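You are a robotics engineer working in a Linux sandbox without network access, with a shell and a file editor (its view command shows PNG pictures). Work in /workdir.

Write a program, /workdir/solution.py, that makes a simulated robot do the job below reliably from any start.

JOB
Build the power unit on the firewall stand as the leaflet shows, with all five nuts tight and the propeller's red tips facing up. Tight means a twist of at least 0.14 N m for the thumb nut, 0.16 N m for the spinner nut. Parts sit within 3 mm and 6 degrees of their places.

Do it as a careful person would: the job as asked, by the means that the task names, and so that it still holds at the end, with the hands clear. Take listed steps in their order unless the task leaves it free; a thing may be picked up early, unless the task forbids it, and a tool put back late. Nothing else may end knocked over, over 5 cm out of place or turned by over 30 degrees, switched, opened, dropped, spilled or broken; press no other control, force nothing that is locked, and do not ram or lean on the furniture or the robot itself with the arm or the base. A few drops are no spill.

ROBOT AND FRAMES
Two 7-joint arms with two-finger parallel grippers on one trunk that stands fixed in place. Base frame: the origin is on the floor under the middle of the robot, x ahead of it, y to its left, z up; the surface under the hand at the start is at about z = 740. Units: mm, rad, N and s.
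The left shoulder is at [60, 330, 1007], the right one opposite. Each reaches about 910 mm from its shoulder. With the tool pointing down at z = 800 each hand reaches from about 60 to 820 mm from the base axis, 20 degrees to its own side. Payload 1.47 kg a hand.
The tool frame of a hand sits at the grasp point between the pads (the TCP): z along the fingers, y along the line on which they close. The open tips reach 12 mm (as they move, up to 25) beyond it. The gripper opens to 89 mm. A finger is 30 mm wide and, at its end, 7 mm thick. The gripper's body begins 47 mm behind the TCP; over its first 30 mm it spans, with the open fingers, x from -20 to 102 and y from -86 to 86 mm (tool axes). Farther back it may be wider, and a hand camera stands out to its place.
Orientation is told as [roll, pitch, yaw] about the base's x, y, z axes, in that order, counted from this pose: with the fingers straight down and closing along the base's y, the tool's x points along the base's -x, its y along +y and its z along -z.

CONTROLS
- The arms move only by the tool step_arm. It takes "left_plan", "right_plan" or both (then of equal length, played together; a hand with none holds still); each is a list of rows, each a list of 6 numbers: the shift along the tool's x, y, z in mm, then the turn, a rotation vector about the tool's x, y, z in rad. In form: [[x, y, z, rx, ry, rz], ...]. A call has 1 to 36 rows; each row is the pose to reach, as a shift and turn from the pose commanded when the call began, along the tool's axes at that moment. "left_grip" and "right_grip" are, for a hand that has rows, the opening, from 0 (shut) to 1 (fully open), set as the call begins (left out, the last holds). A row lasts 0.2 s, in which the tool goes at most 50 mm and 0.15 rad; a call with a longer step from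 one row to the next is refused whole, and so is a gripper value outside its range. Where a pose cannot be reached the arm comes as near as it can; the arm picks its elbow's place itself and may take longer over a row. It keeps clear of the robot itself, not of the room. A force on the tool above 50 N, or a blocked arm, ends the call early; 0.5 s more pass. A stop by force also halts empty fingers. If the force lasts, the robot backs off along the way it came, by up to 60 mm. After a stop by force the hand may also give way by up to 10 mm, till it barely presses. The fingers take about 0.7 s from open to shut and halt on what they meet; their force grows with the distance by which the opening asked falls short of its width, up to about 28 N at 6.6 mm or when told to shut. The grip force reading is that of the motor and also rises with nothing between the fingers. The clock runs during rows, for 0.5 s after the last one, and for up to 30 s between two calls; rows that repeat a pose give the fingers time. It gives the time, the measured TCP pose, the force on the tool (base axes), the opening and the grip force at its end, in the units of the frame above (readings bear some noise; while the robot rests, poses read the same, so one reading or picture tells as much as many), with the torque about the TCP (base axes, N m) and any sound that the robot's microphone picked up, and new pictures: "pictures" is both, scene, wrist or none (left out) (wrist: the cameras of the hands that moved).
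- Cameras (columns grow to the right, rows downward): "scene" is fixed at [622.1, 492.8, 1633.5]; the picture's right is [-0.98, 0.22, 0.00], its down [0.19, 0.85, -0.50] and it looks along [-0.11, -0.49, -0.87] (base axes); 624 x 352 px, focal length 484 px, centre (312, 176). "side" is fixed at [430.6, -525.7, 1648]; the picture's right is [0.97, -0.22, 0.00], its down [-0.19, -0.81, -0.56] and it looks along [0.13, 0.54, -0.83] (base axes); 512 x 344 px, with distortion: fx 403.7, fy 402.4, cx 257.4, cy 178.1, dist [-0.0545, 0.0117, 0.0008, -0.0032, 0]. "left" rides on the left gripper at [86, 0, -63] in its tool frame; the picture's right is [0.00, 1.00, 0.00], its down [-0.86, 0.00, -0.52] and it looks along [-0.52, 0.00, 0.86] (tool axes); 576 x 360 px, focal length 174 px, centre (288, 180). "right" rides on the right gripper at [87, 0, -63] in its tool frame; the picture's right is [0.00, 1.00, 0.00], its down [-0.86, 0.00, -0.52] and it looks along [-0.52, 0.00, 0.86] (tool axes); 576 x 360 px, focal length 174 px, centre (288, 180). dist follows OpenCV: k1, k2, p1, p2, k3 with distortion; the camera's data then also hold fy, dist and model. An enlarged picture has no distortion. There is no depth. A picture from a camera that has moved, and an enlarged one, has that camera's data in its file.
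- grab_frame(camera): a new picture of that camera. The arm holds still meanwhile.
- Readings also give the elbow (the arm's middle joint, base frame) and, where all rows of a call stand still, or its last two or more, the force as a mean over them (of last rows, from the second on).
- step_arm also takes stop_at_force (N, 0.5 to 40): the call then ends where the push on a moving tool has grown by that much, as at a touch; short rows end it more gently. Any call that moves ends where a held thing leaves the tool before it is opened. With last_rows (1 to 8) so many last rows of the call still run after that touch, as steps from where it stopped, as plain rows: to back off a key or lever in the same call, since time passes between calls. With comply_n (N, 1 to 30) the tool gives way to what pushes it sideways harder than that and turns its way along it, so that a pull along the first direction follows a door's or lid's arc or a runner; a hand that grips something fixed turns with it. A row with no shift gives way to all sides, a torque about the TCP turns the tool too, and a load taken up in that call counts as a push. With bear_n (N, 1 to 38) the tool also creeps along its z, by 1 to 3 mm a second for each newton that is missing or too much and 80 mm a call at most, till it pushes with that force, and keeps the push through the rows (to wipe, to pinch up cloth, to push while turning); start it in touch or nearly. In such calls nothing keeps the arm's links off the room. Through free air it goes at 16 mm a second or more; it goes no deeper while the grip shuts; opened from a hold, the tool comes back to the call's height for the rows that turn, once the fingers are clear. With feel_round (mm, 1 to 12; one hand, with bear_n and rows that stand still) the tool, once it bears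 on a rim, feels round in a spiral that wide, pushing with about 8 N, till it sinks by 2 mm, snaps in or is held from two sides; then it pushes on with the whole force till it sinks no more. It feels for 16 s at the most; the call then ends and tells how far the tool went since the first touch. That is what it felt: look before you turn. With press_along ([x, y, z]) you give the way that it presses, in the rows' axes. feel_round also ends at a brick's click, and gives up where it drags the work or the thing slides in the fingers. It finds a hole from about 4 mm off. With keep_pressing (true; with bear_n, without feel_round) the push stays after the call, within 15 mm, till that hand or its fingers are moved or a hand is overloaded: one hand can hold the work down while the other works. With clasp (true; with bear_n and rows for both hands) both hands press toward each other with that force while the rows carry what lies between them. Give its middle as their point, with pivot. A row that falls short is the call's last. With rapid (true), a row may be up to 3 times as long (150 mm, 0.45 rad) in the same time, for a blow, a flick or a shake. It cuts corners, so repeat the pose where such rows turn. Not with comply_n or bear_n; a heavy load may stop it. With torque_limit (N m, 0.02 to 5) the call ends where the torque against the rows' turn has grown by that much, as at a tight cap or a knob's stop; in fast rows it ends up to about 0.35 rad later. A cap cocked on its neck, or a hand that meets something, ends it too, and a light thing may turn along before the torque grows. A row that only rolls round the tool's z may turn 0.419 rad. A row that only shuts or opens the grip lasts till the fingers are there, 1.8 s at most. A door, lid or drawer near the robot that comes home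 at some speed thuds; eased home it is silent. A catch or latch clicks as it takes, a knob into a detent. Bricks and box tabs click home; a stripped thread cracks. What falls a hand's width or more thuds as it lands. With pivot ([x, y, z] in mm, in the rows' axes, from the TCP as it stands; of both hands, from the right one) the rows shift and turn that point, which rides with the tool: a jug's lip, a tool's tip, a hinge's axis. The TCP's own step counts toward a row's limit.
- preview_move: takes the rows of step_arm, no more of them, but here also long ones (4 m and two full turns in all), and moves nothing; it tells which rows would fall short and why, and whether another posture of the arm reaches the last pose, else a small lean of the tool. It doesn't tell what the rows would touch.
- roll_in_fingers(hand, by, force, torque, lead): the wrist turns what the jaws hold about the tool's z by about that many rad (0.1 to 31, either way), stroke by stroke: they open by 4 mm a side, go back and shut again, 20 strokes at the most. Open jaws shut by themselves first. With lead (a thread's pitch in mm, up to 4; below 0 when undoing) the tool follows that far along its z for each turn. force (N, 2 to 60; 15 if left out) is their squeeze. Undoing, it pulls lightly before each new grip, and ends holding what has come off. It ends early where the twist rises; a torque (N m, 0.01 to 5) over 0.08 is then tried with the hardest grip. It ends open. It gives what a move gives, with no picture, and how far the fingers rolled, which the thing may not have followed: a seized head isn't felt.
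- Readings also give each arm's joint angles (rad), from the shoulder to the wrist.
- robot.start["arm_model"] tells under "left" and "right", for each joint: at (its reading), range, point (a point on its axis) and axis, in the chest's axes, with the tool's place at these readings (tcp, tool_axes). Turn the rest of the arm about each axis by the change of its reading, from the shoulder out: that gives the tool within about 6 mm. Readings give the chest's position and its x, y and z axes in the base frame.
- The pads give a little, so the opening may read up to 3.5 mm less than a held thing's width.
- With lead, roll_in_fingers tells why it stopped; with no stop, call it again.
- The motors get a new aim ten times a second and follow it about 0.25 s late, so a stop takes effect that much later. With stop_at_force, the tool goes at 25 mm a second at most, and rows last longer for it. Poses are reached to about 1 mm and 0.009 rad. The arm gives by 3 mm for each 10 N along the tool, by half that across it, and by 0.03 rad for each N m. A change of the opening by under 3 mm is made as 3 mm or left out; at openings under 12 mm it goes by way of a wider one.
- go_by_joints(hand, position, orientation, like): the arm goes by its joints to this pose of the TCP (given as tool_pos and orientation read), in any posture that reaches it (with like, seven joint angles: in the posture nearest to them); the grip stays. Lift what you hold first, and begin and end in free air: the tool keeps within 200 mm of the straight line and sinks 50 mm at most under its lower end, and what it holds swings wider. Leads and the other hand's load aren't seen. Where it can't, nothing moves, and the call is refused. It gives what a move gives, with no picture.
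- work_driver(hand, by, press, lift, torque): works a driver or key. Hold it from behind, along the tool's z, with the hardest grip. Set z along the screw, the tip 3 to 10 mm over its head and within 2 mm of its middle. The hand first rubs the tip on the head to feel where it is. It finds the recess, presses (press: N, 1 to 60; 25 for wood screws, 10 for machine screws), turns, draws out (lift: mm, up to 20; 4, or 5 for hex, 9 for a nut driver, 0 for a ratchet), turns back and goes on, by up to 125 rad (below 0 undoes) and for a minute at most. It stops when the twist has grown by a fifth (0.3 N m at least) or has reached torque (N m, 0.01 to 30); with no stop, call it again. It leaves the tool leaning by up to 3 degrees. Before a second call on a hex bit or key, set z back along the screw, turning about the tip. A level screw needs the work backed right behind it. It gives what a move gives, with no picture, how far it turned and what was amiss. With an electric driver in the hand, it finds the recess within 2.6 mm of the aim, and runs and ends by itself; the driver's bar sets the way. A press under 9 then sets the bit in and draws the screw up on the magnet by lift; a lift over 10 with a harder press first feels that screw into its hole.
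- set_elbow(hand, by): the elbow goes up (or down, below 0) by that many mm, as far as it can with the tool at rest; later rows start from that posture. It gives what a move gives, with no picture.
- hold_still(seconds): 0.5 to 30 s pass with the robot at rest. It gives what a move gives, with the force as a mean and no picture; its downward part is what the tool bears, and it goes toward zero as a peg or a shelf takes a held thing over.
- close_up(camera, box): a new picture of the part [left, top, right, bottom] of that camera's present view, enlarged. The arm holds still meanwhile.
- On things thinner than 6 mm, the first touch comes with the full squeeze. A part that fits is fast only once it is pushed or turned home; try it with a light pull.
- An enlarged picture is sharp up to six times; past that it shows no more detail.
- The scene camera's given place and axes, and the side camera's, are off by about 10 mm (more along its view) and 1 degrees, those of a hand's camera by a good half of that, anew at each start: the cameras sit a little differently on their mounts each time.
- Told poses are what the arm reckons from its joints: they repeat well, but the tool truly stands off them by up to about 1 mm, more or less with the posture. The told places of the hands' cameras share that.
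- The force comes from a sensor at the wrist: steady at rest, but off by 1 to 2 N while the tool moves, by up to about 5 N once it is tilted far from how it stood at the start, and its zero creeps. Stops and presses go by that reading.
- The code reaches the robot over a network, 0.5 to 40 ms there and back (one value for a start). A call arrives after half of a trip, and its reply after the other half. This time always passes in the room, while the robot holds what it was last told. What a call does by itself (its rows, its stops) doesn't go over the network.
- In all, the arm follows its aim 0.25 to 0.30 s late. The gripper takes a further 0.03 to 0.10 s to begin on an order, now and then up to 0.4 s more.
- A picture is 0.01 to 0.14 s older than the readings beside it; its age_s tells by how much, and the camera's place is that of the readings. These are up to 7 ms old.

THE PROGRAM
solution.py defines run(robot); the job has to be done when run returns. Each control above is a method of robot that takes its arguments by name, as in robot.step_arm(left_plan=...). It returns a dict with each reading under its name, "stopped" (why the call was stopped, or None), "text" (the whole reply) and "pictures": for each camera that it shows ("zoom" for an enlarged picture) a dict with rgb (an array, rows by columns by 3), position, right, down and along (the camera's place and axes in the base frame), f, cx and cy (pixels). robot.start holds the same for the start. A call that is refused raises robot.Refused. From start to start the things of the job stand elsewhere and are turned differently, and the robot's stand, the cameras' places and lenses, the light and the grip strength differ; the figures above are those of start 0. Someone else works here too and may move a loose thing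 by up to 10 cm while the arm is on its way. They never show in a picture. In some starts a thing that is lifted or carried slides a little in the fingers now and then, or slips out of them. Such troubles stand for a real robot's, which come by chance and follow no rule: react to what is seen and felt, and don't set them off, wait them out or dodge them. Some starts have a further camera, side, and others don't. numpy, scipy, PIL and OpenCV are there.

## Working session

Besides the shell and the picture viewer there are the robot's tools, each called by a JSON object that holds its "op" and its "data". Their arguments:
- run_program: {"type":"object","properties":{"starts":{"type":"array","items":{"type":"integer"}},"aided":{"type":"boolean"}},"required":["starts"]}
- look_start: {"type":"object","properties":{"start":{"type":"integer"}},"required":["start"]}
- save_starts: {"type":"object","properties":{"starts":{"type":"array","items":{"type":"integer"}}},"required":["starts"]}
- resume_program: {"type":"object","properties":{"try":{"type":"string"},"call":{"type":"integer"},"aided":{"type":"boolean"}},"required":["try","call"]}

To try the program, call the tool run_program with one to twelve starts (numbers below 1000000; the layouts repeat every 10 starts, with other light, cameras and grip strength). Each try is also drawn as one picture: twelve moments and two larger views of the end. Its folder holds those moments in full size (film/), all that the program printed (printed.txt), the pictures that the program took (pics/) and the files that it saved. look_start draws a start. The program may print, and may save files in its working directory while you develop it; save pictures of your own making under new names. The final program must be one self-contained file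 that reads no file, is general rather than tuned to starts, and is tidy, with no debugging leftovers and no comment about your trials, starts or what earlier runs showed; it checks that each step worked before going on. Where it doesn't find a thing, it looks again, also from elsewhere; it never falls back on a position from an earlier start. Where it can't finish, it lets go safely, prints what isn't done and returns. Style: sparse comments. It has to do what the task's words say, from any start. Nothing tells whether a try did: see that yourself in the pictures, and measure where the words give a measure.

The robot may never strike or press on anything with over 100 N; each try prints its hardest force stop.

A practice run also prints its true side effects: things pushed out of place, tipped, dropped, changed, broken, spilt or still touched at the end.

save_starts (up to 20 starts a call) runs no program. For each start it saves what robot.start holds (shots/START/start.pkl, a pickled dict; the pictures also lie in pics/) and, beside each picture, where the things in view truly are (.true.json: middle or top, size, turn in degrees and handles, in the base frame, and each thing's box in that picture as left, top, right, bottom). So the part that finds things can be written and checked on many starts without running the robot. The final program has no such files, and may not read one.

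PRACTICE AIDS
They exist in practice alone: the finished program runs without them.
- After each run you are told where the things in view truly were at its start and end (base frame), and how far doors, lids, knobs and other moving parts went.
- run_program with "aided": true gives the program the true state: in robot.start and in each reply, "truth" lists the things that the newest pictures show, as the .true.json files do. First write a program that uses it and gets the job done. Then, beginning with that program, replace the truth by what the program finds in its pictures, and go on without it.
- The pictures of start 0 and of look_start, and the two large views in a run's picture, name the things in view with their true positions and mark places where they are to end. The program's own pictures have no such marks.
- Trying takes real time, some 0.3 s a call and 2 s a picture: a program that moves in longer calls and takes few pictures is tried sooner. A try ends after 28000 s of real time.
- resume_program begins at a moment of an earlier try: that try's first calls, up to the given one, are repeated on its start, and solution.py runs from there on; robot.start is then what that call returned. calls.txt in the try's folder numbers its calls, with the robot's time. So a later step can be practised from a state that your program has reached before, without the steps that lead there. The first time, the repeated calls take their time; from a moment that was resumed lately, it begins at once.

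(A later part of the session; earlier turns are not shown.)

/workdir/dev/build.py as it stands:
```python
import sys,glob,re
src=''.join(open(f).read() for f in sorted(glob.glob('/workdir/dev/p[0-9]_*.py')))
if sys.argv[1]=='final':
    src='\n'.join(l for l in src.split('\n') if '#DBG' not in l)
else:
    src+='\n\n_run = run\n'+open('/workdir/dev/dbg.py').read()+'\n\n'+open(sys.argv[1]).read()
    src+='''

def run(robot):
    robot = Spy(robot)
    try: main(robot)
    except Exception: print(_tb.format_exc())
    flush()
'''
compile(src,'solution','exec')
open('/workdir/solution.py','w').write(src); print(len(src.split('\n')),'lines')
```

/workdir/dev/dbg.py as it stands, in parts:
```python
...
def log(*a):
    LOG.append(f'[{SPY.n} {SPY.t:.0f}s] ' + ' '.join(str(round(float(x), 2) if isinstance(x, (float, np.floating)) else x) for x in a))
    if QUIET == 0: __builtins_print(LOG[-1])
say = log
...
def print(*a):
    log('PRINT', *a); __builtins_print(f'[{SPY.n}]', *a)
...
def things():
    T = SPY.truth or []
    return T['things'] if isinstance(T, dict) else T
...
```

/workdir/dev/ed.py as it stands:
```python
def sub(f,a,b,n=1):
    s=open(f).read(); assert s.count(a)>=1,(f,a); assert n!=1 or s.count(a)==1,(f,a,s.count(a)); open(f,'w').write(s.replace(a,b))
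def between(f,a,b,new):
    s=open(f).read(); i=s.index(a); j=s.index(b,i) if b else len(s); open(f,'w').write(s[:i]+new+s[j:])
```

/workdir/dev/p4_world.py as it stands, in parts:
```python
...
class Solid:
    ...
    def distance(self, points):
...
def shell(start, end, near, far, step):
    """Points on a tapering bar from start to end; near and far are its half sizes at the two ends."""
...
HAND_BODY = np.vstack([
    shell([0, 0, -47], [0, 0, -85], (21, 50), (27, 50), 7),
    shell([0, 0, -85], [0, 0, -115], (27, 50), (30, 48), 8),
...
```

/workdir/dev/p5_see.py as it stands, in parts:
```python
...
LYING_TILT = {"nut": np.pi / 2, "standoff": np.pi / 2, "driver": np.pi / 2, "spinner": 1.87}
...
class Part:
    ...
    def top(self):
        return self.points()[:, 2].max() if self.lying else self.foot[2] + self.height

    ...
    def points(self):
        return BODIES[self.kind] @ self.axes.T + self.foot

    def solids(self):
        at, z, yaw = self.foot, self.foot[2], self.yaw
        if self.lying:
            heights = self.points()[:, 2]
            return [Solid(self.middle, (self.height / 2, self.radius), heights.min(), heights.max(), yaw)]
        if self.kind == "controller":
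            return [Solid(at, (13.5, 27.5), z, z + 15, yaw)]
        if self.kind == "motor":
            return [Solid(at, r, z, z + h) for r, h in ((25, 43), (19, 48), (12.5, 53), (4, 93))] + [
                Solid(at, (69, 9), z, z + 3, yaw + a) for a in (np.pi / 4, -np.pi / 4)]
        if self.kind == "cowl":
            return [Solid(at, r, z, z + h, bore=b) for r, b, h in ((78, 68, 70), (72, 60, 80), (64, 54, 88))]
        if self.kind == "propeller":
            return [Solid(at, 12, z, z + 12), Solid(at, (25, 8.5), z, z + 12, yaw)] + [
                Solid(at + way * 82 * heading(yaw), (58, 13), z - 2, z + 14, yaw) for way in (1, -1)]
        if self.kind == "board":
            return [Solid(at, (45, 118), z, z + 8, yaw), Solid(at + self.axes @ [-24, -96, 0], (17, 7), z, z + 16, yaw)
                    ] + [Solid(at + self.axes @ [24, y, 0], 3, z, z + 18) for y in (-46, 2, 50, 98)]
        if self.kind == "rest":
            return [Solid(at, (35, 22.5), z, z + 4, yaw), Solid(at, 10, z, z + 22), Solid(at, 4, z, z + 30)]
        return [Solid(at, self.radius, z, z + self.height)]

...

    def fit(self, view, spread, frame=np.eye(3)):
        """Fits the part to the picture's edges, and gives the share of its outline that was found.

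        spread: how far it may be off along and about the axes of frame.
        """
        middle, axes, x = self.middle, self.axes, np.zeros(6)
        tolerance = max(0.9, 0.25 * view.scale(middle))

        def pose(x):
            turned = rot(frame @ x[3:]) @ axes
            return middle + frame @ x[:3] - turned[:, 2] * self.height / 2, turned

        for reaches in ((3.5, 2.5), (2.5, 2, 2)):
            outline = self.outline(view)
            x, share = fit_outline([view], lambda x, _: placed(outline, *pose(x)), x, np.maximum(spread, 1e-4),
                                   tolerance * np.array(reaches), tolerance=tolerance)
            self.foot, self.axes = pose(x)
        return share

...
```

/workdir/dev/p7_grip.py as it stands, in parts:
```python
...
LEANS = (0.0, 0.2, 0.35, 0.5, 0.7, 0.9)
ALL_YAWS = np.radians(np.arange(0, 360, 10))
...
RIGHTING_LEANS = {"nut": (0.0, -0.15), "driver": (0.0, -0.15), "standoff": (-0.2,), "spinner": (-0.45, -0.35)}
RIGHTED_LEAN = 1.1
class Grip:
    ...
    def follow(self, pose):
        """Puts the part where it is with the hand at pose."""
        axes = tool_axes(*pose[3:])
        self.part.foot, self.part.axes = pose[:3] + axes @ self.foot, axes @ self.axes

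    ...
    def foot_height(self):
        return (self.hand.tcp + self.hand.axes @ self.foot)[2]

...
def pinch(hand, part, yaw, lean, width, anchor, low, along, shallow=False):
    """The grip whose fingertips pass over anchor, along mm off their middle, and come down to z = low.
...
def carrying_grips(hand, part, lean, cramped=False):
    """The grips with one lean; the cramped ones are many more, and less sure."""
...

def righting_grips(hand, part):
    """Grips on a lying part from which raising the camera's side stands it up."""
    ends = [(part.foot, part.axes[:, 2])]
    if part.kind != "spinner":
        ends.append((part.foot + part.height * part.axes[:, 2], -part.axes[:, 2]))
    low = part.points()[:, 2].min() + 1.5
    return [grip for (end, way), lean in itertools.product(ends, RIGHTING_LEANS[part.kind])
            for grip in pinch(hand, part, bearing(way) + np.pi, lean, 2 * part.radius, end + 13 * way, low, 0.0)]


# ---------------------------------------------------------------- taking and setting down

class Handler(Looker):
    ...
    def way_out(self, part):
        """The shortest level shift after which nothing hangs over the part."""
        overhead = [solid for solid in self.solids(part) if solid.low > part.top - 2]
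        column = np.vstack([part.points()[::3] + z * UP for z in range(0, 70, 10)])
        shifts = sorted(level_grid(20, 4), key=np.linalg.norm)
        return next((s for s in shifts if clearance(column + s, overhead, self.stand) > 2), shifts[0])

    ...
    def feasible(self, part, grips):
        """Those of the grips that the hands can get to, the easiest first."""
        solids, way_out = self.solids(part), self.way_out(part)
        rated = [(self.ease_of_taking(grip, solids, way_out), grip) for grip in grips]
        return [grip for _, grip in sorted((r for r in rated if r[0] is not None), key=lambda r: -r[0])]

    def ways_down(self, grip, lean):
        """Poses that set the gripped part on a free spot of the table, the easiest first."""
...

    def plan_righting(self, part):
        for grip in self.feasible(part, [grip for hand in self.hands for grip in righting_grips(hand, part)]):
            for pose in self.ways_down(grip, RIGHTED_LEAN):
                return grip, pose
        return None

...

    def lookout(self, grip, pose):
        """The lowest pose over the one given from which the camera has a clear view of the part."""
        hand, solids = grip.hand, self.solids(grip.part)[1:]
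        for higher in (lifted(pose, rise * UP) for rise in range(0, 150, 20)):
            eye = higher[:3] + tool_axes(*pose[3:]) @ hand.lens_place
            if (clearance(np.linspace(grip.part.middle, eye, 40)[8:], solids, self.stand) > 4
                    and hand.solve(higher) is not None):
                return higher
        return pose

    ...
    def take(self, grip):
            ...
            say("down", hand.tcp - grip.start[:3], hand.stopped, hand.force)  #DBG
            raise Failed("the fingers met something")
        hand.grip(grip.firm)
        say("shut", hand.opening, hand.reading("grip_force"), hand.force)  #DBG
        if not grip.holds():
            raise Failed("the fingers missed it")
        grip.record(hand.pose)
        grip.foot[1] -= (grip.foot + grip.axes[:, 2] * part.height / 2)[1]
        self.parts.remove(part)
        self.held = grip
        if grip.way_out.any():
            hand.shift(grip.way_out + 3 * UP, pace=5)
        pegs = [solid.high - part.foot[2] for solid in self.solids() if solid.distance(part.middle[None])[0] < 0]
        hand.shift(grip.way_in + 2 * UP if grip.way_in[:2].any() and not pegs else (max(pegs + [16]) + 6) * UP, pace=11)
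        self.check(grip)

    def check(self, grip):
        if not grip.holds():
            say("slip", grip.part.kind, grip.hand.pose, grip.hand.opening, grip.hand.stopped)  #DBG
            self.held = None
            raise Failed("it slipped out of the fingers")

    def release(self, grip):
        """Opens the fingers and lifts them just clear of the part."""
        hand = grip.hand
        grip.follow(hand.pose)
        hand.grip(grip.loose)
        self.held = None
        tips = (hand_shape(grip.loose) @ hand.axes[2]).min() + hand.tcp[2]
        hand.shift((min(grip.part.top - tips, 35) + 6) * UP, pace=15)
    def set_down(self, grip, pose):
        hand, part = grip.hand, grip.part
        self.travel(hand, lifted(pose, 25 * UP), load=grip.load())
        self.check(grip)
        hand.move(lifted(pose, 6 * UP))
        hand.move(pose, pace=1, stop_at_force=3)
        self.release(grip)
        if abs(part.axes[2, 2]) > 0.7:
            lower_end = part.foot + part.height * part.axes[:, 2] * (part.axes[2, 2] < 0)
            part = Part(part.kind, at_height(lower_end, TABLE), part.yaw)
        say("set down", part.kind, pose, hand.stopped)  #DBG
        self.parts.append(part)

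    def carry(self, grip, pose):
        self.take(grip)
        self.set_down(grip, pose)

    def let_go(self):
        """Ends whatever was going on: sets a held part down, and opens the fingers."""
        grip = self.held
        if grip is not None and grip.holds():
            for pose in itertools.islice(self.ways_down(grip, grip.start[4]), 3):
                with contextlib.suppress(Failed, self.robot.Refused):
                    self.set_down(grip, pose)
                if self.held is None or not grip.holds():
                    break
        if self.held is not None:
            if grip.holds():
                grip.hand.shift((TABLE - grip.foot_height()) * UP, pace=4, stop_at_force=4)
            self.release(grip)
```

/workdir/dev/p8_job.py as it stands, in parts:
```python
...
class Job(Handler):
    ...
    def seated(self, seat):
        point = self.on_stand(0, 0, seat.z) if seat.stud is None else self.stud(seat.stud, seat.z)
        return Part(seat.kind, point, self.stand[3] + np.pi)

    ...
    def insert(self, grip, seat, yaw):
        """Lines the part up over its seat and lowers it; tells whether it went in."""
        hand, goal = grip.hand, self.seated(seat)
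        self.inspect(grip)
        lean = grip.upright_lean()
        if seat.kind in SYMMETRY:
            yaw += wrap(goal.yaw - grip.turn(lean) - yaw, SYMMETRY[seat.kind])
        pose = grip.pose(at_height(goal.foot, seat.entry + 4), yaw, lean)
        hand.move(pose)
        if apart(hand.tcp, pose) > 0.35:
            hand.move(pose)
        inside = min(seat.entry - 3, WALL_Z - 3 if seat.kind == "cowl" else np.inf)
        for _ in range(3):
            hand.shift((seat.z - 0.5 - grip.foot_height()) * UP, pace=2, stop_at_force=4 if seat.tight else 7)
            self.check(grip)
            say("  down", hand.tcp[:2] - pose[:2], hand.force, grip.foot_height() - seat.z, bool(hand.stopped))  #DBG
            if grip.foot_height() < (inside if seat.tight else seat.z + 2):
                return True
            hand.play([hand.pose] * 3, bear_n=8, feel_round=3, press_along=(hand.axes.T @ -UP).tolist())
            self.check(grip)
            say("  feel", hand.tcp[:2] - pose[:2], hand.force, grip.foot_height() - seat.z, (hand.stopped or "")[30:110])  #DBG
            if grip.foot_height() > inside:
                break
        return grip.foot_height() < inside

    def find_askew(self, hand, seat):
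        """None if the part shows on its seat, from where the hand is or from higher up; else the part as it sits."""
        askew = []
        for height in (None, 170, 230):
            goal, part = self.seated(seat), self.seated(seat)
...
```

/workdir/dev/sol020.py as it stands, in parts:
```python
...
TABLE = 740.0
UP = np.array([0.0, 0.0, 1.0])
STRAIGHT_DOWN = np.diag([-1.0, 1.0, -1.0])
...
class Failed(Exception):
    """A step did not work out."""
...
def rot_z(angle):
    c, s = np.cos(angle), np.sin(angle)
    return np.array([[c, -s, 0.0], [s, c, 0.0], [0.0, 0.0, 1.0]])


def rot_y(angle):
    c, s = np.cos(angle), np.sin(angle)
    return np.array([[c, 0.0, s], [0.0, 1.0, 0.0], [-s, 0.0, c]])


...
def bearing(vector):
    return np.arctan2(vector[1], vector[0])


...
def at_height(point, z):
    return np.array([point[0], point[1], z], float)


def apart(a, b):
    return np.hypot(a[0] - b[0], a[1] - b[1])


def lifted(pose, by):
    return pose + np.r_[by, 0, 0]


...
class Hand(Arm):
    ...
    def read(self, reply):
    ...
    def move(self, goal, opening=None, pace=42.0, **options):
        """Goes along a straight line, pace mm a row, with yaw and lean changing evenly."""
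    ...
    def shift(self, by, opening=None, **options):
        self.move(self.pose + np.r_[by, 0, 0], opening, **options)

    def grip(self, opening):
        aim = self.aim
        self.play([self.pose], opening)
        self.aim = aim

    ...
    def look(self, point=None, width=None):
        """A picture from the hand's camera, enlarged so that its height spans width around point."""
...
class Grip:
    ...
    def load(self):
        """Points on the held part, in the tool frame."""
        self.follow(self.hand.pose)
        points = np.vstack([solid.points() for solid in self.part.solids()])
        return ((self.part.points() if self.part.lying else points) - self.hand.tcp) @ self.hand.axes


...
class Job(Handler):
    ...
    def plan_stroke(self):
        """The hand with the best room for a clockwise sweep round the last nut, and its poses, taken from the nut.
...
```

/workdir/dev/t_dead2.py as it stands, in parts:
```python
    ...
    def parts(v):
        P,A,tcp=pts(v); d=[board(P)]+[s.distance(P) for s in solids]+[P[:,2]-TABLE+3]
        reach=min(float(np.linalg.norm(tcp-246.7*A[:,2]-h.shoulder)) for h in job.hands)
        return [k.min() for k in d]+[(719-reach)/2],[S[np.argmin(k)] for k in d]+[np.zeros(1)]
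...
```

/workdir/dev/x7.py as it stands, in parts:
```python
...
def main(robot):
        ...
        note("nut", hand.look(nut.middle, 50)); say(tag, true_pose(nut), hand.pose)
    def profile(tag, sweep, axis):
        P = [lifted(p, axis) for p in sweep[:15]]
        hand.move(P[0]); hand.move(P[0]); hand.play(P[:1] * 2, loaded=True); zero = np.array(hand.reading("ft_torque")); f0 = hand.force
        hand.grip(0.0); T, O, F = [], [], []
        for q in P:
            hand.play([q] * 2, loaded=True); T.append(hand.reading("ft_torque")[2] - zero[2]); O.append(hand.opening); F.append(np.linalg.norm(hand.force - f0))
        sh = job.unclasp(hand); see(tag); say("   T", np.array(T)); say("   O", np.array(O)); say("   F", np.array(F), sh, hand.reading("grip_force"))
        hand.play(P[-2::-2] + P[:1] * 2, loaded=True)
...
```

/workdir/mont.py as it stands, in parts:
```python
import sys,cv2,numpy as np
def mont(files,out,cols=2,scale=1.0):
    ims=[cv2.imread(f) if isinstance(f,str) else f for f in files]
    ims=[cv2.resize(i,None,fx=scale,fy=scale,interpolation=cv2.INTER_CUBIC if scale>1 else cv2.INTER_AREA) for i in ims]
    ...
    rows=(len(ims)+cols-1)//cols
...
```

View /tmp/m.png

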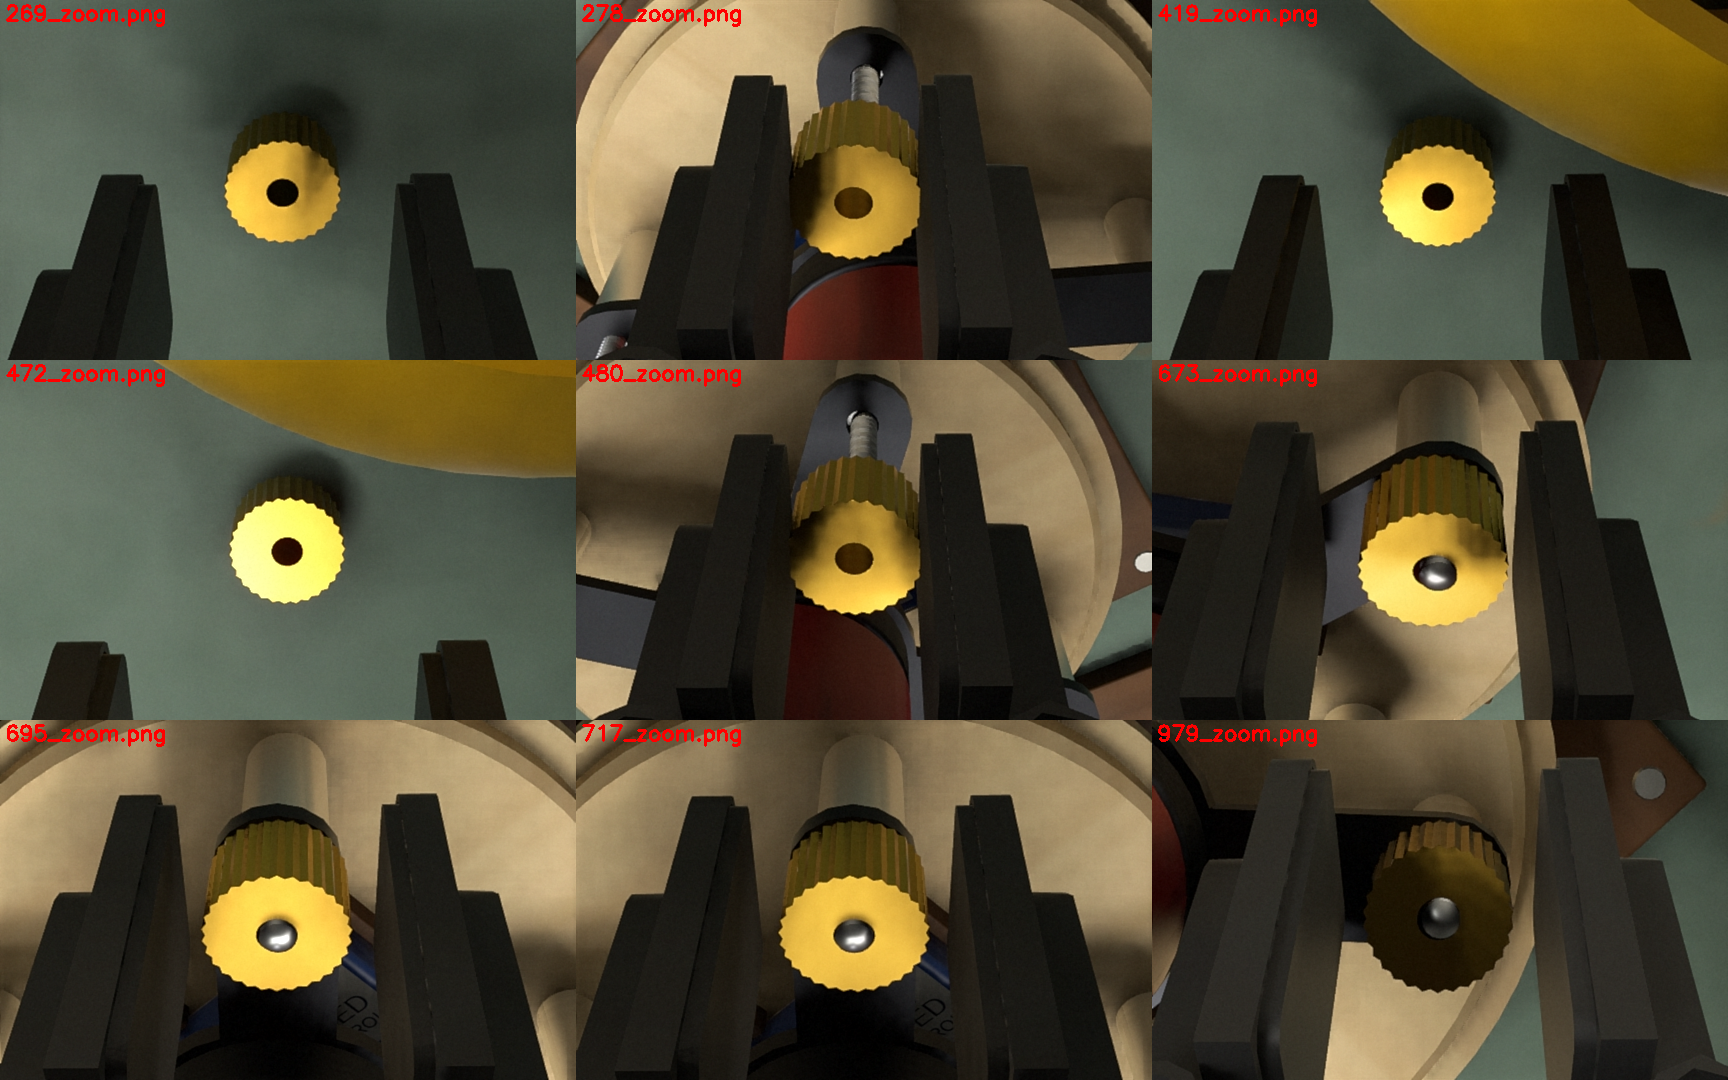

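```bash
cd /workdir; python3 - <<'E'
import glob,re
import numpy as np
rows=[]
for f in sorted(glob.glob('runs/0*/log.txt')):
    L=open(f).read().split('\n'); kind=None
    for l in L:
        m=re.search(r'held (\w+)',l)
        if m: kind=m.group(1); held=l
        m=re.search(r'  down \[(.*?)\] \[(.*?)\] (\S+) (True|False)',l)
        if m and kind in('nut','spinner'):
            rows.append((kind,float(m.group(3)),m.group(4),f.split('/')[1],l,held))
for k in('nut','spinner'):
    h=np.array([r[1] for r in rows if r[0]==k]); print(k,len(h),np.histogram(h,[-2,1,2,3,3.5,4,4.5,5,5.5,6,7,7.5,8,8.5,9,10,20])[0])
for r in rows:
    if r[2]=='False' or r[1]<(4 if r[0]=='nut' else 7): print(r)
E
cd dev; python3 - <<'E'
s=open('/workdir/dev/x7.py').read()
i=s.index('    def profile(')
s=s[:i]+'''    def raw(tag):
        hand.look(nut.middle, 60)
        say(tag, [t for t in things() if t["name"] == "thumb nut" and apart(t["centre"], nut.foot) < 15], hand.tcp, hand.force)
    raw("start")
    h, sweep = job.plan_stroke()
    base = lifted(sweep[0], nut.foot)
    hand.move(base); hand.move(base); hand.grip(0.0); say("shut", hand.opening, hand.force)
    def up():
        hand.move(lifted(base, 18 * UP), pace=3, stop_at_force=8); say("  up", hand.tcp - base[:3], hand.force, hand.opening, (hand.stopped or "")[:90])
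    def down(offset, pace):
        over = lifted(base, np.r_[offset, 16.0]); hand.move(over); hand.move(over)
        hand.shift(-16.5 * UP, pace=pace, stop_at_force=4); say("down", offset, pace, hand.tcp - base[:3], hand.force, hand.opening, (hand.stopped or "")[:90])
    up(); raw("lifted")
    for offset, pace in (((0, 0), 2), ((0.6, 0), 2), ((-0.6, 0), 2), ((0, 0.6), 2), ((0, -0.6), 2), ((1.0, 0), 2), ((-1.0, 0), 2), ((0, 1.0), 2), ((0, -1.0), 2), ((0, 0), 5), ((0, 0), 1)):
        down(offset, pace); up()
        if hand.tcp[2] < base[2] + 12 or hand.opening < 15: break
    raw("end")
'''
open('/workdir/dev/x8.py','w').write(s)
E
python3 build.py x8.py
```

```text
nut 126 [ 0  0  1  0  3  7 58 16  0  1  0  0  0  0  0 40]
spinner 24 [ 0  0  0  0  0  0  0  0  0  0  2 11  6  2  0  3]
('nut', 2.99, 'True', '011_start41', '[418 535s]   down [0.5  0.48] [-0.7  0.3  0.5] 2.99 True', '[416 532s] held nut [-0.44 -0.97 -2.24] 1.63 0.49 0.52 [0.8] ERR [-0.5  1.3  0. ] t1')
('nut', 3.93, 'True', '011_start43', '[240 359s]   down [0.18 0.39] [-0.1  0.1  0.5] 3.93 True', '[237 354s] held nut [-1.02  0.46  0.21] 1.5 0.58 0.58 [0.83] ERR [-1.6  0.5 -0.5] t0')
('nut', 3.71, 'True', '017_start74', '[206 327s]   down [0.03 0.08] [0.6 0.1 0.5] 3.71 True', '[203 321s] held nut [-0.94 -1.75 -0.18] 0.23 0.63 ERR [-1.3  1.  -0.6] t0')
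('nut', 3.62, 'True', '017_start75', '[358 585s]   down [-0.76  0.47] [1.6 0.1 0.6] 3.62 True', '[355 581s] held nut [0.11 1.17 0.02] 0.06 0.63 ERR [-1.  -1.  -1.1] t1')
1872 lines
```

{"op": "resume_program", "data": {"try": "020_start107", "call": 617, "aided": true}}

```text
start 107: the program ran to its end; ended at 1110 s after 54 calls; force stops 0; side effects: pu nut0 is still touched; picture: runs/023_start107/film.png
truly, at the start (base frame, mm): speed controller middle [569.0, 127.0, 747.0], turned -171.0 degrees; standoff middle [511.0, 259.0, 752.0], turned 150.0 degrees; standoff middle [479.0, 135.0, 752.0], turned -65.0 degrees; standoff middle [423.0, 54.0, 752.0], turned -33.0 degrees; standoff middle [537.0, -51.0, 760.0], turned 27.0 degrees; outrunner motor middle [720.0, -215.0, 786.0], turned -27.0 degrees; round cowl middle [704.0, 217.0, 784.0], turned 90.0 degrees; propeller driver middle [714.0, 102.0, 745.0], turned 113.0 degrees; wooden propeller middle [632.0, -324.0, 768.0], turned -89.0 degrees; propeller washer middle [501.0, -128.0, 758.0], turned -93.0 degrees; thumb nut middle [589.0, 206.0, 746.0], turned -1.0 degrees; thumb nut middle [510.0, 97.0, 749.0], turned -1.0 degrees; thumb nut middle [601.0, -210.0, 746.0], turned -22.0 degrees; thumb nut middle [372.0, -7.0, 746.0], turned -63.0 degrees; spinner nut middle [523.0, -248.0, 752.0], turned 178.0 degrees; main wheel middle [515.0, -411.0, 771.0], turned -90.0 degrees
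truly, at the end (base frame, mm): speed controller middle [690.0, -50.0, 803.0], turned -90.0 degrees; standoff middle [648.0, -92.0, 808.0], turned 121.0 degrees; standoff middle [732.0, -92.0, 808.0], turned -94.0 degrees; standoff middle [648.0, -7.0, 808.0], turned -6.0 degrees; standoff middle [732.0, -8.0, 808.0], turned 15.0 degrees; outrunner motor middle [691.0, -50.0, 867.0], turned 0.0 degrees; round cowl middle [704.0, 217.0, 784.0], turned 90.0 degrees; propeller driver middle [714.0, 102.0, 745.0], turned 113.0 degrees; wooden propeller middle [632.0, -324.0, 768.0], turned -89.0 degrees; propeller washer middle [501.0, -128.0, 758.0], turned -93.0 degrees; thumb nut middle [732.0, -92.0, 845.0], turned -55.0 degrees; thumb nut middle [510.0, 97.0, 749.0], turned -1.0 degrees; thumb nut middle [732.0, -7.0, 830.0], turned -5.0 degrees; thumb nut middle [372.0, -7.0, 746.0], turned -63.0 degrees; spinner nut middle [523.0, -248.0, 752.0], turned 178.0 degrees; power unit leaflet middle [911.0, -50.0, 950.0], turned -90.0 degrees
```

```bash
cd /workdir; cat runs/023_start107/log.txt | cut -c1-330
```

```text
[4 1037s] start [{'name': 'thumb nut', 'centre': [732.0, -92.0, 830.0], 'size': [20.0, 20.0, 12.0], 'yaw': -68.0, 'tilt': 180, 'foot_top_z': [824.0, 836.0]}] [734.4 -89.2 851.5] [-0.1 -0.3 -0.5]
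[7 1041s] shut 19.6 [ 0.1 -0.3 -0.7]
[8 1043s]   up [-0.26  0.51 18.43] [ 0.1 -0.5 -0.8] 19.6 
[9 1043s] lifted [{'name': 'thumb nut', 'centre': [732.0, -92.0, 847.0], 'size': [20.0, 20.0, 12.0], 'yaw': -66.0, 'tilt': 179, 'foot_top_z': [841.0, 853.0]}] [735.6 -91.2 870.4] [ 0.1 -0.5 -0.8]
[12 1047s] down (0, 0) 2 [0.54 0.01 1.03] [ 0.5 -0.6  1.2] 19.6 
[13 1049s]   up [ 0.04 -0.09 17.13] [ 0.  -0.3 -0.8] 19.6 
[16 1054s] down (0.6, 0) 2 [1.14 0.01 0.93] [ 0.1 -0.3  1.2] 19.6 
[17 1056s]   up [-0.06 -0.19 16.63] [ 0.3 -0.2 -0.7] 19.6 
[20 1060s] down (-0.6, 0) 2 [ 0.04 -0.09  1.03] [ 0.2 -0.8  1.1] 19.6 
[21 1062s]   up [ 0.04 -0.19 17.23] [ 0.  -0.6 -0.9] 19.6 
[24 1066s] down (0, 0.6) 2 [0.34 0.51 1.13] [ 0.8 -0.3  1.9] 19.6 
[25 1068s]   up [ 0.04 -0.09 16.13] [ 0.2 -0.7 -0.5] 19.6 
[28 1071s] down (0, -0.6) 2 [ 0.64 -1.39 14.83] [ 0.  -0.1 -0.3] 19.6 stopped in row 3 (right hand): the force on the tool changed by as much as was asked; the 
[29 1072s]   up [-0.86 -0.09 18.43] [-0.1 -0.7 -0.8] 19.6 
[32 1077s] down (1.0, 0) 2 [ 0.94 -0.19  0.83] [-0.4 -1.   1.7] 19.6 
[33 1079s]   up [ 0.34 -0.19 17.13] [ 0.  -0.4 -0.8] 19.6 
[36 1083s] down (-1.0, 0) 2 [-0.46 -0.19  0.83] [ 1.3 -0.3  0.7] 18.4 stopped in row 10 (right hand): the force on the tool changed by as much as was asked; the
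[37 1086s]   up [-0.36  0.01 18.53] [ 0.1 -0.7 -0.8] 18.4 
[40 1088s] down (0, 1.0) 2 [ 0.04  2.01 14.93] [ 0.1 -0.2 -0.2] 18.4 stopped in row 3 (right hand): the force on the tool changed by as much as was asked; the 
[41 1090s]   up [-0.56  0.11 17.63] [-0.1 -0.4 -0.6] 18.4 
[44 1094s] down (0, -1.0) 2 [ 0.24 -0.69  0.93] [-0.1  0.7  0.1] 18.4 stopped in row 10 (right hand): the force on the tool changed by as much as was asked; the
[45 1096s]   up [ 0.34 -0.09 18.33] [-0.1 -0.3 -1.1] 18.4 
[48 1100s] down (0, 0) 5 [ 0.24 -0.89  0.73] [ 0.3 -0.5 -0.3] 18.4 stopped in row 5 (right hand): the force on the tool changed by as much as was asked; the 
[49 1102s]   up [ 0.24  0.51 18.03] [-0.1 -0.4 -0.4] 18.4 
[52 1108s] down (0, 0) 1 [-0.06 -0.39  0.83] [-0.2 -0.5  1.2] 18.4 
[53 1110s]   up [-0.56  0.11 16.53] [-0.2 -0.2 -1.1] 18.4 
[54 1110s] end [{'name': 'thumb nut', 'centre': [732.0, -92.0, 845.0], 'size': [20.0, 20.0, 12.0], 'yaw': -55.0, 'tilt': 180, 'foot_top_z': [839.0, 852.0]}] [735.3 -91.6 868.5] [-0.2 -0.2 -1.1]
[54 1110s] real 173.12
```

```bash
cd /workdir; grep -h "held" runs/0*/log.txt | grep -o "held [a-z]* .* t[0-9]*" | awk '{print $2,$NF}' | sort | uniq -c | sort -k2,2 -k1,1nr | awk '{printf "%s:%s:%s ",$2,$3,$1}'; echo; grep -n "t1[78][0-9]" runs/0*/log.txt | cut -c1-200 | head -40; python3 - <<'E'
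import json,glob
for s in range(10):
    seen=[]
    for f in sorted(glob.glob(f'/workdir/shots/{s}/pics/*.true.json')):
        T=json.load(open(f)); T=T['things'] if isinstance(T,dict) else T
        for t in T:
            k=(t['name'],tuple(t['centre']),t['tilt'],t['yaw'])
            if t['tilt']>5 and k not in seen and any(w in t['name'] for w in('nut','standoff','driver','washer','propeller')): seen.append(k)
    print(s,seen)
E
```

```text
controller:t0:36 controller:t1:3 controller:t4:1 cowl:t0:16 cowl:t1:7 cowl:t2:3 driver:t0:18 driver:t1:5 from:t:61 motor:t0:35 motor:t1:5 nut:t0:75 nut:t1:47 nut:t2:3 nut:t3:1 propeller:t0:24 propeller:t1:4 propeller:t11:1 spinner:t0:21 spinner:t1:3 standoff:t0:109 standoff:t1:39 thing:t:13 washer:t1:18 washer:t0:6 washer:t2:4 washer:t4:1 
0 [('thumb nut', (549.0, 129.0, 749.0), 90, 2.0), ('spinner nut', (623.0, -164.0, 752.0), 107, 12.0)]
1 [('spinner nut', (426.0, -169.0, 752.0), 107, -18.0)]
2 [('thumb nut', (635.0, 65.0, 749.0), 90, 101.0), ('spinner nut', (617.0, -213.0, 752.0), 107, 43.0)]
3 [('spinner nut', (449.0, -226.0, 752.0), 107, 150.0)]
4 [('spinner nut', (422.0, -147.0, 752.0), 107, 74.0)]
5 [('spinner nut', (556.0, -240.0, 752.0), 107, -96.0)]
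6 [('spinner nut', (694.0, -191.0, 752.0), 107, 19.0)]
7 [('thumb nut', (510.0, 97.0, 749.0), 90, -1.0), ('spinner nut', (523.0, -248.0, 752.0), 107, 178.0)]
8 [('spinner nut', (545.0, -252.0, 752.0), 107, -77.0)]
9 [('spinner nut', (430.0, -338.0, 752.0), 107, -84.0)]
```

```bash
cd /workdir/dev; mkdir -p bak020; cp p[0-9]_*.py bak020/; cat ed.py; sed -n 1,30p p1_core.py; cat t_fake.py; cat t_stroke.py; sed -n 1,200p fake.py; grep -n "" ../runs/021_start105/log.txt | sed -n 1,22p | cut -c1-260
```

```text
def sub(f,a,b,n=1):
    s=open(f).read(); assert s.count(a)>=1,(f,a); assert n!=1 or s.count(a)==1,(f,a,s.count(a)); open(f,'w').write(s.replace(a,b))
def between(f,a,b,new):
    s=open(f).read(); i=s.index(a); j=s.index(b,i) if b else len(s); open(f,'w').write(s[:i]+new+s[j:])
"""Builds the power unit on the firewall stand. Lengths in mm, angles in rad, base frame."""
import contextlib
import itertools

import cv2
import numpy as np
from scipy.spatial.transform import Rotation

TABLE = 740.0
UP = np.array([0.0, 0.0, 1.0])
STRAIGHT_DOWN = np.diag([-1.0, 1.0, -1.0])

# Heights on the stand.
PLATE_Z, LIP_Z, WALL_Z, STUD_Z, MOTOR_Z, NUT_Z = 752.0, 788.0, 796.0, 836.0, 821.0, 824.0
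DRIVER_Z, COWL_TOP_Z, PROP_Z, WASHER_Z, SPINNER_Z, SHAFT_Z = 874.0, 876.0, 884.0, 896.0, 900.0, 914.0
STUD_CIRCLE = 60.0


class Failed(Exception):
    """A step did not work out."""


# ---------------------------------------------------------------- geometry

def rot(vector):
    return Rotation.from_rotvec(vector).as_matrix()


def rotvec(matrix):
    return Rotation.from_matrix(matrix).as_rotvec()
exec(open("off.py").read()); exec(open("fake.py").read())
import time
exec(open('dbg.py').read()); QUIET=0
Part.fit=lambda *a,**k:1.0; Part.locate=lambda *a,**k:1.0; Part.seek=lambda *a,**k:1.0; Part.likeness=lambda *a,**k:np.ones(1)
def note(*a,**k): pass
def true_error(p): return ''
def true_pose(p): return ''
def true_near(p): return p
def say(*a):
    if a[0] in('seen',): __builtins_print(' ',a[1],a[2],a[3][:3].round(),np.degrees(a[3][3:]).round(),end=';')
    elif a[0] in ('set down','make room','stroke') or a[0].startswith('travel'): __builtins_print(' <',*a,'>',end='')
log=say
def lc(self,hand): hand.stand=self.stand=np.r_[ST,0,0.]
Looker.learn_camera=lc; Looker.find_stand=lambda s:None
_st=Job.stroke; _sc=Job.screw; UNDO=False
def st(self,hand,poses,limit,slow=False):
    a,m,p=_st(self,hand,poses,limit,slow); return a,True,p
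def sc(self,seat):
    self.robot.r.width=2*self.built[-1].radius; _sc(self,seat); self.robot.r.width=0
Job.screw=sc; Job.stroke=st; Part.locate_held=lambda s,*a:setattr(s,'share',1); Part.follow_blades=lambda *a:None
_s=Looker.survey; Hand.panorama=lambda s:s.lens
def interp(self,views,wanted):
    if self.parts: return
    from data import true_parts as tp
    P=true_parts(pickle.load(open(f'/workdir/runs/010_start{20+N%10}/truth.pkl','rb'))+truth(N))
    self.parts=[p for p in P if p.kind!='board']; pr=[p for p in P if p.kind=='propeller'][0]
    self.holders=[p for p in P if p.kind=='board']+[Part('rest',at_height(pr.foot,TABLE),pr.yaw)]
    for p in self.parts:
        if p.lying:
            yaw={'spinner':SPIN[N%10],'nut':p.yaw+np.pi/2}[p.kind]; m=p.middle; p.axes=rot_z(yaw)@rot_y(p.tilt); p.foot=m-p.axes[:,2]*p.height/2; p.foot[2]+=TABLE-p.points()[:,2].min()
    for p in self.parts+self.holders: p.foot=p.foot+np.r_[np.subtract(ST,STANDS.get(N%10,(690,-50))),0]
Looker.interpret=interp
def report_survey(*a): pass
SPIN=np.radians([-15,-12,12,125,45,-65,-5,-160,-50,-55])
STANDS={0:(690,0),2:(740,0),6:(740,0),9:(690,-150)}
Grip.holds=lambda s:True; pass
ATTEMPTS=1
for A in sys.argv[1:]:
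    N,*ST=map(int,A.split(',')); ST=ST or STANDS.get(N%10,(690,-50)); __builtins_print('\nLAYOUT',N,ST)
    r=Spy(Fake(N)); t0=time.time()
    run(r)
    __builtins_print('time',round(time.time()-t0))
exec(open("off.py").read()); exec(open("fake.py").read())
import time
job=Job(Fake(0))
for st in ((690,0),(690,-50),(740,0),(690,-150))[int(sys.argv[1])::2]:
    job.stand=np.r_[st,0,0.]
    for idx in (6,7,8,9,14):
        seat=SEATS[idx]; job.built=[job.seated(s) for s in SEATS[:idx+1]]; t=time.time()
        hand,poses=job.plan_stroke()
        nut=job.built[-1]; q=None; E=[]; S=[]
        for p in poses:
            q=hand.solve(lifted(p,nut.foot),q); s,c=job.room(hand,q,hand_shape(2*nut.radius+8),[]); E.append(c); S.append(s)
        print(st,seat,hand.name,np.array(job.why),'yaw',np.degrees(poses[0][3]).round(),'easel %.1f slack %.0f'%(min(E),min(S)),round(time.time()-t,1),flush=True)
# a kinematic stand-in for the robot, to shake out errors in the planning code

class Fake:
    class Refused(Exception): pass
    def __init__(s,n):
        s.start=pickle.load(open(f'/workdir/shots/{n}/start.pkl','rb')); s.st=dict(s.start); s.start['truth']=truth(n)
        s.arms={h:Arm(s.start,h) for h in('left','right')}
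    def set(s,h,q):
        t,R,_,_=s.arms[h].frames(q); s.st=dict(s.st); s.st[h+'_tool_pos']=t; s.st[h+'_orientation']=Rotation.from_matrix(R@STRAIGHT_DOWN).as_euler('xyz'); s.st[h+'_joint angles']=q
    def go_by_joints(s,hand,position,orientation,like): s.set(hand,np.array(like)); return s.st
    def step_arm(s,**k):
        for h in s.arms:
            if h+'_plan' in k:
                q=np.array(s.st[h+'_joint angles']); t,R,_,_=s.arms[h].frames(q); assert len(k[h+'_plan'])<=36
                P=np.array([[0]*6]+k[h+'_plan']); assert max(np.linalg.norm(rotvec(rot(a[3:]).T@rot(b[3:]))) for a,b in zip(P,P[1:]))<.15 and np.linalg.norm(np.diff(P[:,:3],axis=0),axis=1).max()<50
                for r in k[h+'_plan']:
                    A=R@rot(r[3:]); q2=s.arms[h].solve(np.r_[t+R@r[:3],bearing(A[:,1])-np.pi/2,np.arctan2(A[2,0],-A[2,2])],q)
                    if q2 is None: print('SHORT')
                    else: q=q2
                s.set(h,q)
                if h+'_grip' in k: s.st[h+'_opening']=max(89*k[h+'_grip'],getattr(s,'width',0))
        return s.st
    def close_up(s,camera,box): return dict(pictures=dict(zoom=s.start['pictures'][camera]))
    def grab_frame(s,camera): return s.start
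    def hold_still(s,seconds): return s.st
1:[21 25s] calib left 6 [691.14 -48.81  -0.     0.  ] 0.89
2:[41 50s] calib right 6 [690.8  -49.57   0.     0.  ] 0.88
3:[79 73s] survey 15 of 15 boar88(536,-58,740) rest71(547,-319,740) cont92(436,-72,740) prop86(547,-320,762) moto76(670,-218,740) cowl73(727,135,740) stan94(623,202,740) stan94(550,129,740) nut94(374,58,740) wash93(513,-154,756) nut93(509,188,740) nut93(618,10
4:[79 73s] make room standoff [818.04 -86.05 740.  ]
5:[84 112s] seen standoff right [800.05 -96.44 778.59   0.52  -0.35] [ 0.35  0.22 -0.  ] 0.73 ERR [2.  0.4 0. ] t0
6:[87 116s] shut 13.2 24.0 [ 0.1 -0.2  0.5]
7:[90 120s] travel: short stopped in row 2 (right hand): the force on the tool passed its limit at 70 N (the readings are from after the stop); the commanded pose is now the measured one [ 789.2  -105.1   800.6     0.48   -0.32] [461.91 125.73 803.59   3.14  -
8:[90 120s] PRINT making room: the arm was held up
9:[90 120s] real 232.95
```

```bash
cd /workdir/dev; python3 - <<'E'
exec(open("off.py").read())
C=pickle.load(open('../runs/021_start105/calls.pkl','rb'))
for i in range(83,90):
    n,k,r=C[i]
    if 'right_tool_pos' not in r: continue
    t=np.array(r['right_tool_pos']); A=Rotation.from_euler('xyz',r['right_orientation']).as_matrix()@STRAIGHT_DOWN
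    stud=np.array([690.8+42.43,-49.57-42.43,836])
    F=np.array(r['right_force']);T=np.array(r['right_ft_torque'])
    print(i+1,n,k.get('right_plan'),t,'stud top in tool',(A.T@(stud-t)).round(1),'F',(A.T@F).round(1),'T',(A.T@T*1000).round(0))
E
```

```text
85 step_arm (2, array([-0.34, -0.2 ,  1.29,  0.  , -0.01, -0.  ])) [ 789.2 -103.6  813.6] stud top in tool [ 32.3  37.8 -36. ] F [ 0.1 -0.1 -0.3] T [ -7. -14.  -8.]
86 step_arm (11, array([ 0.1 ,  0.62, 37.24, -0.01,  0.  ,  0.  ])) [800.5 -97.3 778.3] stud top in tool [ 32.2  38.2 -73.4] F [ 0.2  0.  -0.2] T [  1. -22.  -0.]
87 step_arm (1, array([ 0.,  0.,  0., -0., -0., -0.])) [800.4 -97.2 778.6] stud top in tool [ 31.9  38.6 -73. ] F [-0.2 -0.2 -0.5] T [ 10. -17.  -4.]
88 step_arm (2, array([ 2.19,  2.03, -4.01,  0.  , -0.  , -0.  ])) [795.7 -97.2 780.9] stud top in tool [ 28.9  36.2 -69.4] F [0.2 0.2 0.1] T [ 34. -16.  -2.]
89 step_arm (5, array([ -0.84,   0.11, -39.24,   0.  ,  -0.  ,  -0.  ])) [ 789.5 -102.7  797.9] stud top in tool [ 29.7  35.8 -50.7] F [-26.8  -6.1  37. ] T [704. 312. 951.]
90 step_arm (5, array([ -43.75,   -0.77, -127.71,   -0.01,   -0.  ,    0.  ])) [ 789.2 -105.1  800.6] stud top in tool [ 30.1  37.6 -47.3] F [-3.7 -2.3 -3.1] T [-253.  299.   94.]
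```

```bash
cd /workdir/dev; cat > /tmp/e1.py <<'E'
import sys; sys.path.insert(0,'/workdir/dev')
from ed import *
sub('p4_world.py','shell([0, 0, -47], [0, 0, -85], (21, 50), (27, 50), 7),','shell([3.5, 0, -47], [0.5, 0, -85], (24.5, 50), (27.5, 50), 7),')
sub('p5_see.py','''    def solids(self):
        at, z, yaw''','''    def settle(self):
        """Lets it fall onto the table, on whichever end or side is lowest."""
        way, middle = self.axes[:, 2], self.middle
        if abs(way[2]) > 0.7:
            self.foot, self.axes = at_height(self.foot + self.height * way * (way[2] < 0), TABLE), rot_z(self.yaw)
        else:
            self.axes = rot_z(bearing(way)) @ rot_y(LYING_TILT[self.kind])
            self.foot = middle - self.axes[:, 2] * self.height / 2
            self.foot[2] += TABLE - self.points()[:, 2].min()

    def solids(self):
        at, z, yaw''')
between('p7_grip.py','def righting_grips','# ---------------------------------------------------------------- taking and','''def righting_grips(hand, part, ends):
    """Grips on a lying part from which raising the camera's side stands it on an end: 1 its foot, -1 its top."""
    low, ways = part.points()[:, 2].min() + 1.5, np.outer(ends, part.axes[:, 2])
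    return [grip for way, lean in itertools.product(ways, RIGHTING_LEANS[part.kind])
            for grip in pinch(hand, part, bearing(way) + np.pi, lean, 2 * part.radius,
                              part.middle + (13 - part.height / 2) * way, low, 0.0)]


def laying_grips(hand, nut):
    """Grips on an upright nut from which raising the camera's side lays it down."""
    return [grip for yaw in ALL_YAWS for grip in pinch(hand, nut, yaw, -0.35, 2 * nut.radius, nut.foot, TABLE + 1, -3)]


''')
between('p7_grip.py','    def plan_righting','    def lookout','''    def plan_carrying(self, part, grips, helps=None, lean=None):
        """One of the grips and a pose that put the part on a free spot, such that it helps; or None."""
        for grip in self.feasible(part, grips)[:6]:
            for pose in itertools.islice(self.ways_down(grip, lean or grip.start[4]), 24):
                grip.follow(pose)
                part.settle()
                helped = helps is None or helps(part)
                grip.follow(grip.start)
                if helped:
                    return grip, pose
        return None

    def plan_righting(self, part, ends=None):
        ends = ends or ([1] if part.kind == "spinner" else [1, -1])
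        grips = [grip for hand in self.hands for grip in righting_grips(hand, part, ends)]
        return self.plan_carrying(part, grips, lean=RIGHTED_LEAN)

    def plan_relay(self, part, helps=None):
        for cramped, leans in ((False, LEANS), (True, np.arange(-0.55, 1.2, 0.1))):
            grips = [grip for hand, lean in itertools.product(self.hands, leans)
                     for grip in carrying_grips(hand, part, lean, cramped)]
            plan = self.plan_carrying(part, grips, helps)
            if plan:
                return plan
        return None

''')
between('p7_grip.py','''        if abs(part.axes[2, 2]) > 0.7:
            lower_end''','''        say("set down"''','''        part.settle()
''')
sub('p7_grip.py','''    def let_go(self):''','''    def turn_over(self, nut):
        """Lays a nut on its side, then stands it on what was its top."""
        def onto_its_top(lying):
            return self.plan_righting(lying, [-1])

        grips = [grip for hand in self.hands for grip in laying_grips(hand, nut)]
        for planner in (lambda upright: self.plan_carrying(upright, grips, onto_its_top, RIGHTED_LEAN), onto_its_top):
            plan = planner(nut)
            if not plan:
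                raise Failed("there is no room to turn it over")
            self.carry(*plan)

    def let_go(self):''')
between('p7_grip.py','''        self.parts.remove(part)
        self.held = grip
''','''    def check(self''','''        self.parts.remove(part)
        self.held = grip
        self.lift(grip)

    def lift(self, grip):
        """Takes the gripped part up; leaves it and goes out the way it came if the hand catches on something."""
        hand, part, start = grip.hand, grip.part, grip.hand.pose
        pegs = [solid.high - part.foot[2] for solid in self.solids() if solid.distance(part.middle[None])[0] < 0]
        rise = grip.way_in + 2 * UP if grip.way_in[:2].any() and not pegs else (max(pegs + [16]) + 6) * UP
        for step in [grip.way_out + 3 * UP] * int(grip.way_out.any()) + [rise]:
            hand.shift(step, pace=5, stop_at_force=18)
            self.check(grip)
            if hand.stopped:
                say("lift", hand.tcp - start[:3], hand.force, hand.stopped)  #DBG
                hand.move(start, pace=5, stop_at_force=8)
                hand.grip(grip.loose)
                self.held = None
                hand.move(lifted(grip.start, grip.way_in), pace=5, stop_at_force=18)
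                raise Failed("the hand caught on something")

''')
between('p8_job.py','''        for _ in range(3):
            self.check(grip)
            if self.insert(''','''    def fit(self''','''        for _ in range(3):
            self.check(grip)
            went_on = self.insert(grip, seat, yaw)
            past_thread = seat.kind == "nut" and grip.foot_height() < seat.z + 2.3
            if went_on and not past_thread:
                self.release(grip)
                self.built.append(self.seated(seat))
                return grip.hand
            grip.hand.shift((above[2] - grip.foot_height()) * UP, pace=5, stop_at_force=18)
            if past_thread:
                self.check(grip)
                self.let_go()
                self.turn_over(grip.part)
                raise Failed("it did not catch the thread, and has been turned over")
        raise Failed("it would not go on")

''')
E
python3 /tmp/e1.py; python3 build.py x4.py; grep -n "def \|^import" off.py; sed -n 1,12p off.py; (OMP_NUM_THREADS=1 python3 t_stroke.py 0 > /tmp/s0.txt 2>&1 &  OMP_NUM_THREADS=1 python3 t_stroke.py 1 > /tmp/s1.txt 2>&1; wait); cat /tmp/s0.txt /tmp/s1.txt; nproc; free -g
```

```text
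1890 lines
1:import sys,pickle,glob,json,os; sys.path[:0]=['/workdir','/workdir/dev']
5:def load(p): return {d['tag']:d for d in pickle.load(open(p,'rb'))}
6:def draw(v,P,k=1,col=(0,0,255),im=None,r=12):
11:def truth(s):
16:def note(*a,**k): pass
17:def say(*a): print(*a)
18:def notes(run):
29:def lab(im,t):
import sys,pickle,glob,json,os; sys.path[:0]=['/workdir','/workdir/dev']
from mont import mont
for f in sorted(glob.glob("/workdir/dev/p[0-9]_*.py")): exec(compile(open(f).read(),f,'exec'))
np.set_printoptions(precision=2,suppress=True,linewidth=170)
def load(p): return {d['tag']:d for d in pickle.load(open(p,'rb'))}
def draw(v,P,k=1,col=(0,0,255),im=None,r=12):
    if im is None: im=cv2.resize(v.rgb[...,::-1],None,fx=k,fy=k,interpolation=2)
    for u in v.project(np.asarray(P)[...,:3].reshape(-1,3)):
        if np.all(abs(u)<2000): cv2.circle(im,tuple(np.round(((u+.5)*k-.5)*16).astype(int)),r,col,-1,cv2.LINE_AA,4)
    return im
def truth(s):
    th={}
(690, 0) thumb nut on stud 1 left [  0.7  -12.5   15.     4.41] yaw 141.0 easel 30.0 slack 12 0.7
(690, 0) thumb nut on stud 4 right [  0.7 -12.5  17.    4.2] yaw -81.0 easel 30.0 slack 9 0.7
(690, 0) thumb nut on stud 2 right [ 0.    0.   29.    4.42] yaw 13.0 easel 30.0 slack 19 2.1
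(690, 0) thumb nut on stud 3 left [ 0.    0.   29.    4.42] yaw 104.0 easel 30.0 slack 19 2.2
(690, 0) spinner nut left [ 0.2  -8.   31.    4.41] yaw 213.0 easel 30.0 slack 12 0.8
(740, 0) thumb nut on stud 1 left [  0.7  -12.5   13.     4.27] yaw 146.0 easel 30.0 slack 9 0.4
(740, 0) thumb nut on stud 4 right [  0.7  -12.5   13.     3.87] yaw -98.0 easel 30.0 slack 8 0.4
(740, 0) thumb nut on stud 2 left [ 0.    0.   27.    4.41] yaw 188.0 easel 30.0 slack 16 1.3
(740, 0) thumb nut on stud 3 right [ 0.    0.   27.    4.41] yaw -84.0 easel 30.0 slack 16 1.4
(740, 0) spinner nut left [  0.5  -11.5   29.     4.41] yaw 210.0 easel 30.0 slack 10 0.5
(690, -50) thumb nut on stud 1 right [ 0.28 -9.   17.    4.41] yaw -106.0 easel 30.0 slack 13 0.6
(690, -50) thumb nut on stud 4 right [ 0.1  -7.   15.    4.41] yaw -169.0 easel 30.0 slack 11 0.9
(690, -50) thumb nut on stud 2 right [ 0.    0.   29.    4.43] yaw 9.0 easel 30.0 slack 31 2.0
(690, -50) thumb nut on stud 3 right [ 0.    7.   31.    4.39] yaw -74.0 easel 30.0 slack 82 1.7
(690, -50) spinner nut right [ 0.    0.   31.    4.37] yaw 4.0 easel 30.0 slack 10 1.2
(690, -150) thumb nut on stud 1 right [ 0.1  -7.   27.    4.41] yaw -85.0 easel 30.0 slack 12 1.1
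(690, -150) thumb nut on stud 4 right [ 0.    0.   29.    4.43] yaw -168.0 easel 30.0 slack 28 1.1
(690, -150) thumb nut on stud 2 right [ 0.    0.   27.    4.43] yaw 1.0 easel 30.0 slack 31 1.6
(690, -150) thumb nut on stud 3 right [ 0.    0.   27.    4.45] yaw -83.0 easel 30.0 slack 110 1.5
(690, -150) spinner nut right [ 0.    0.   31.    4.44] yaw -12.0 easel 30.0 slack 42 1.1
2
               total        used        free      shared  buff/cache   available
Mem:               3           0           3           0           0           3
Swap:              0           0           0
```

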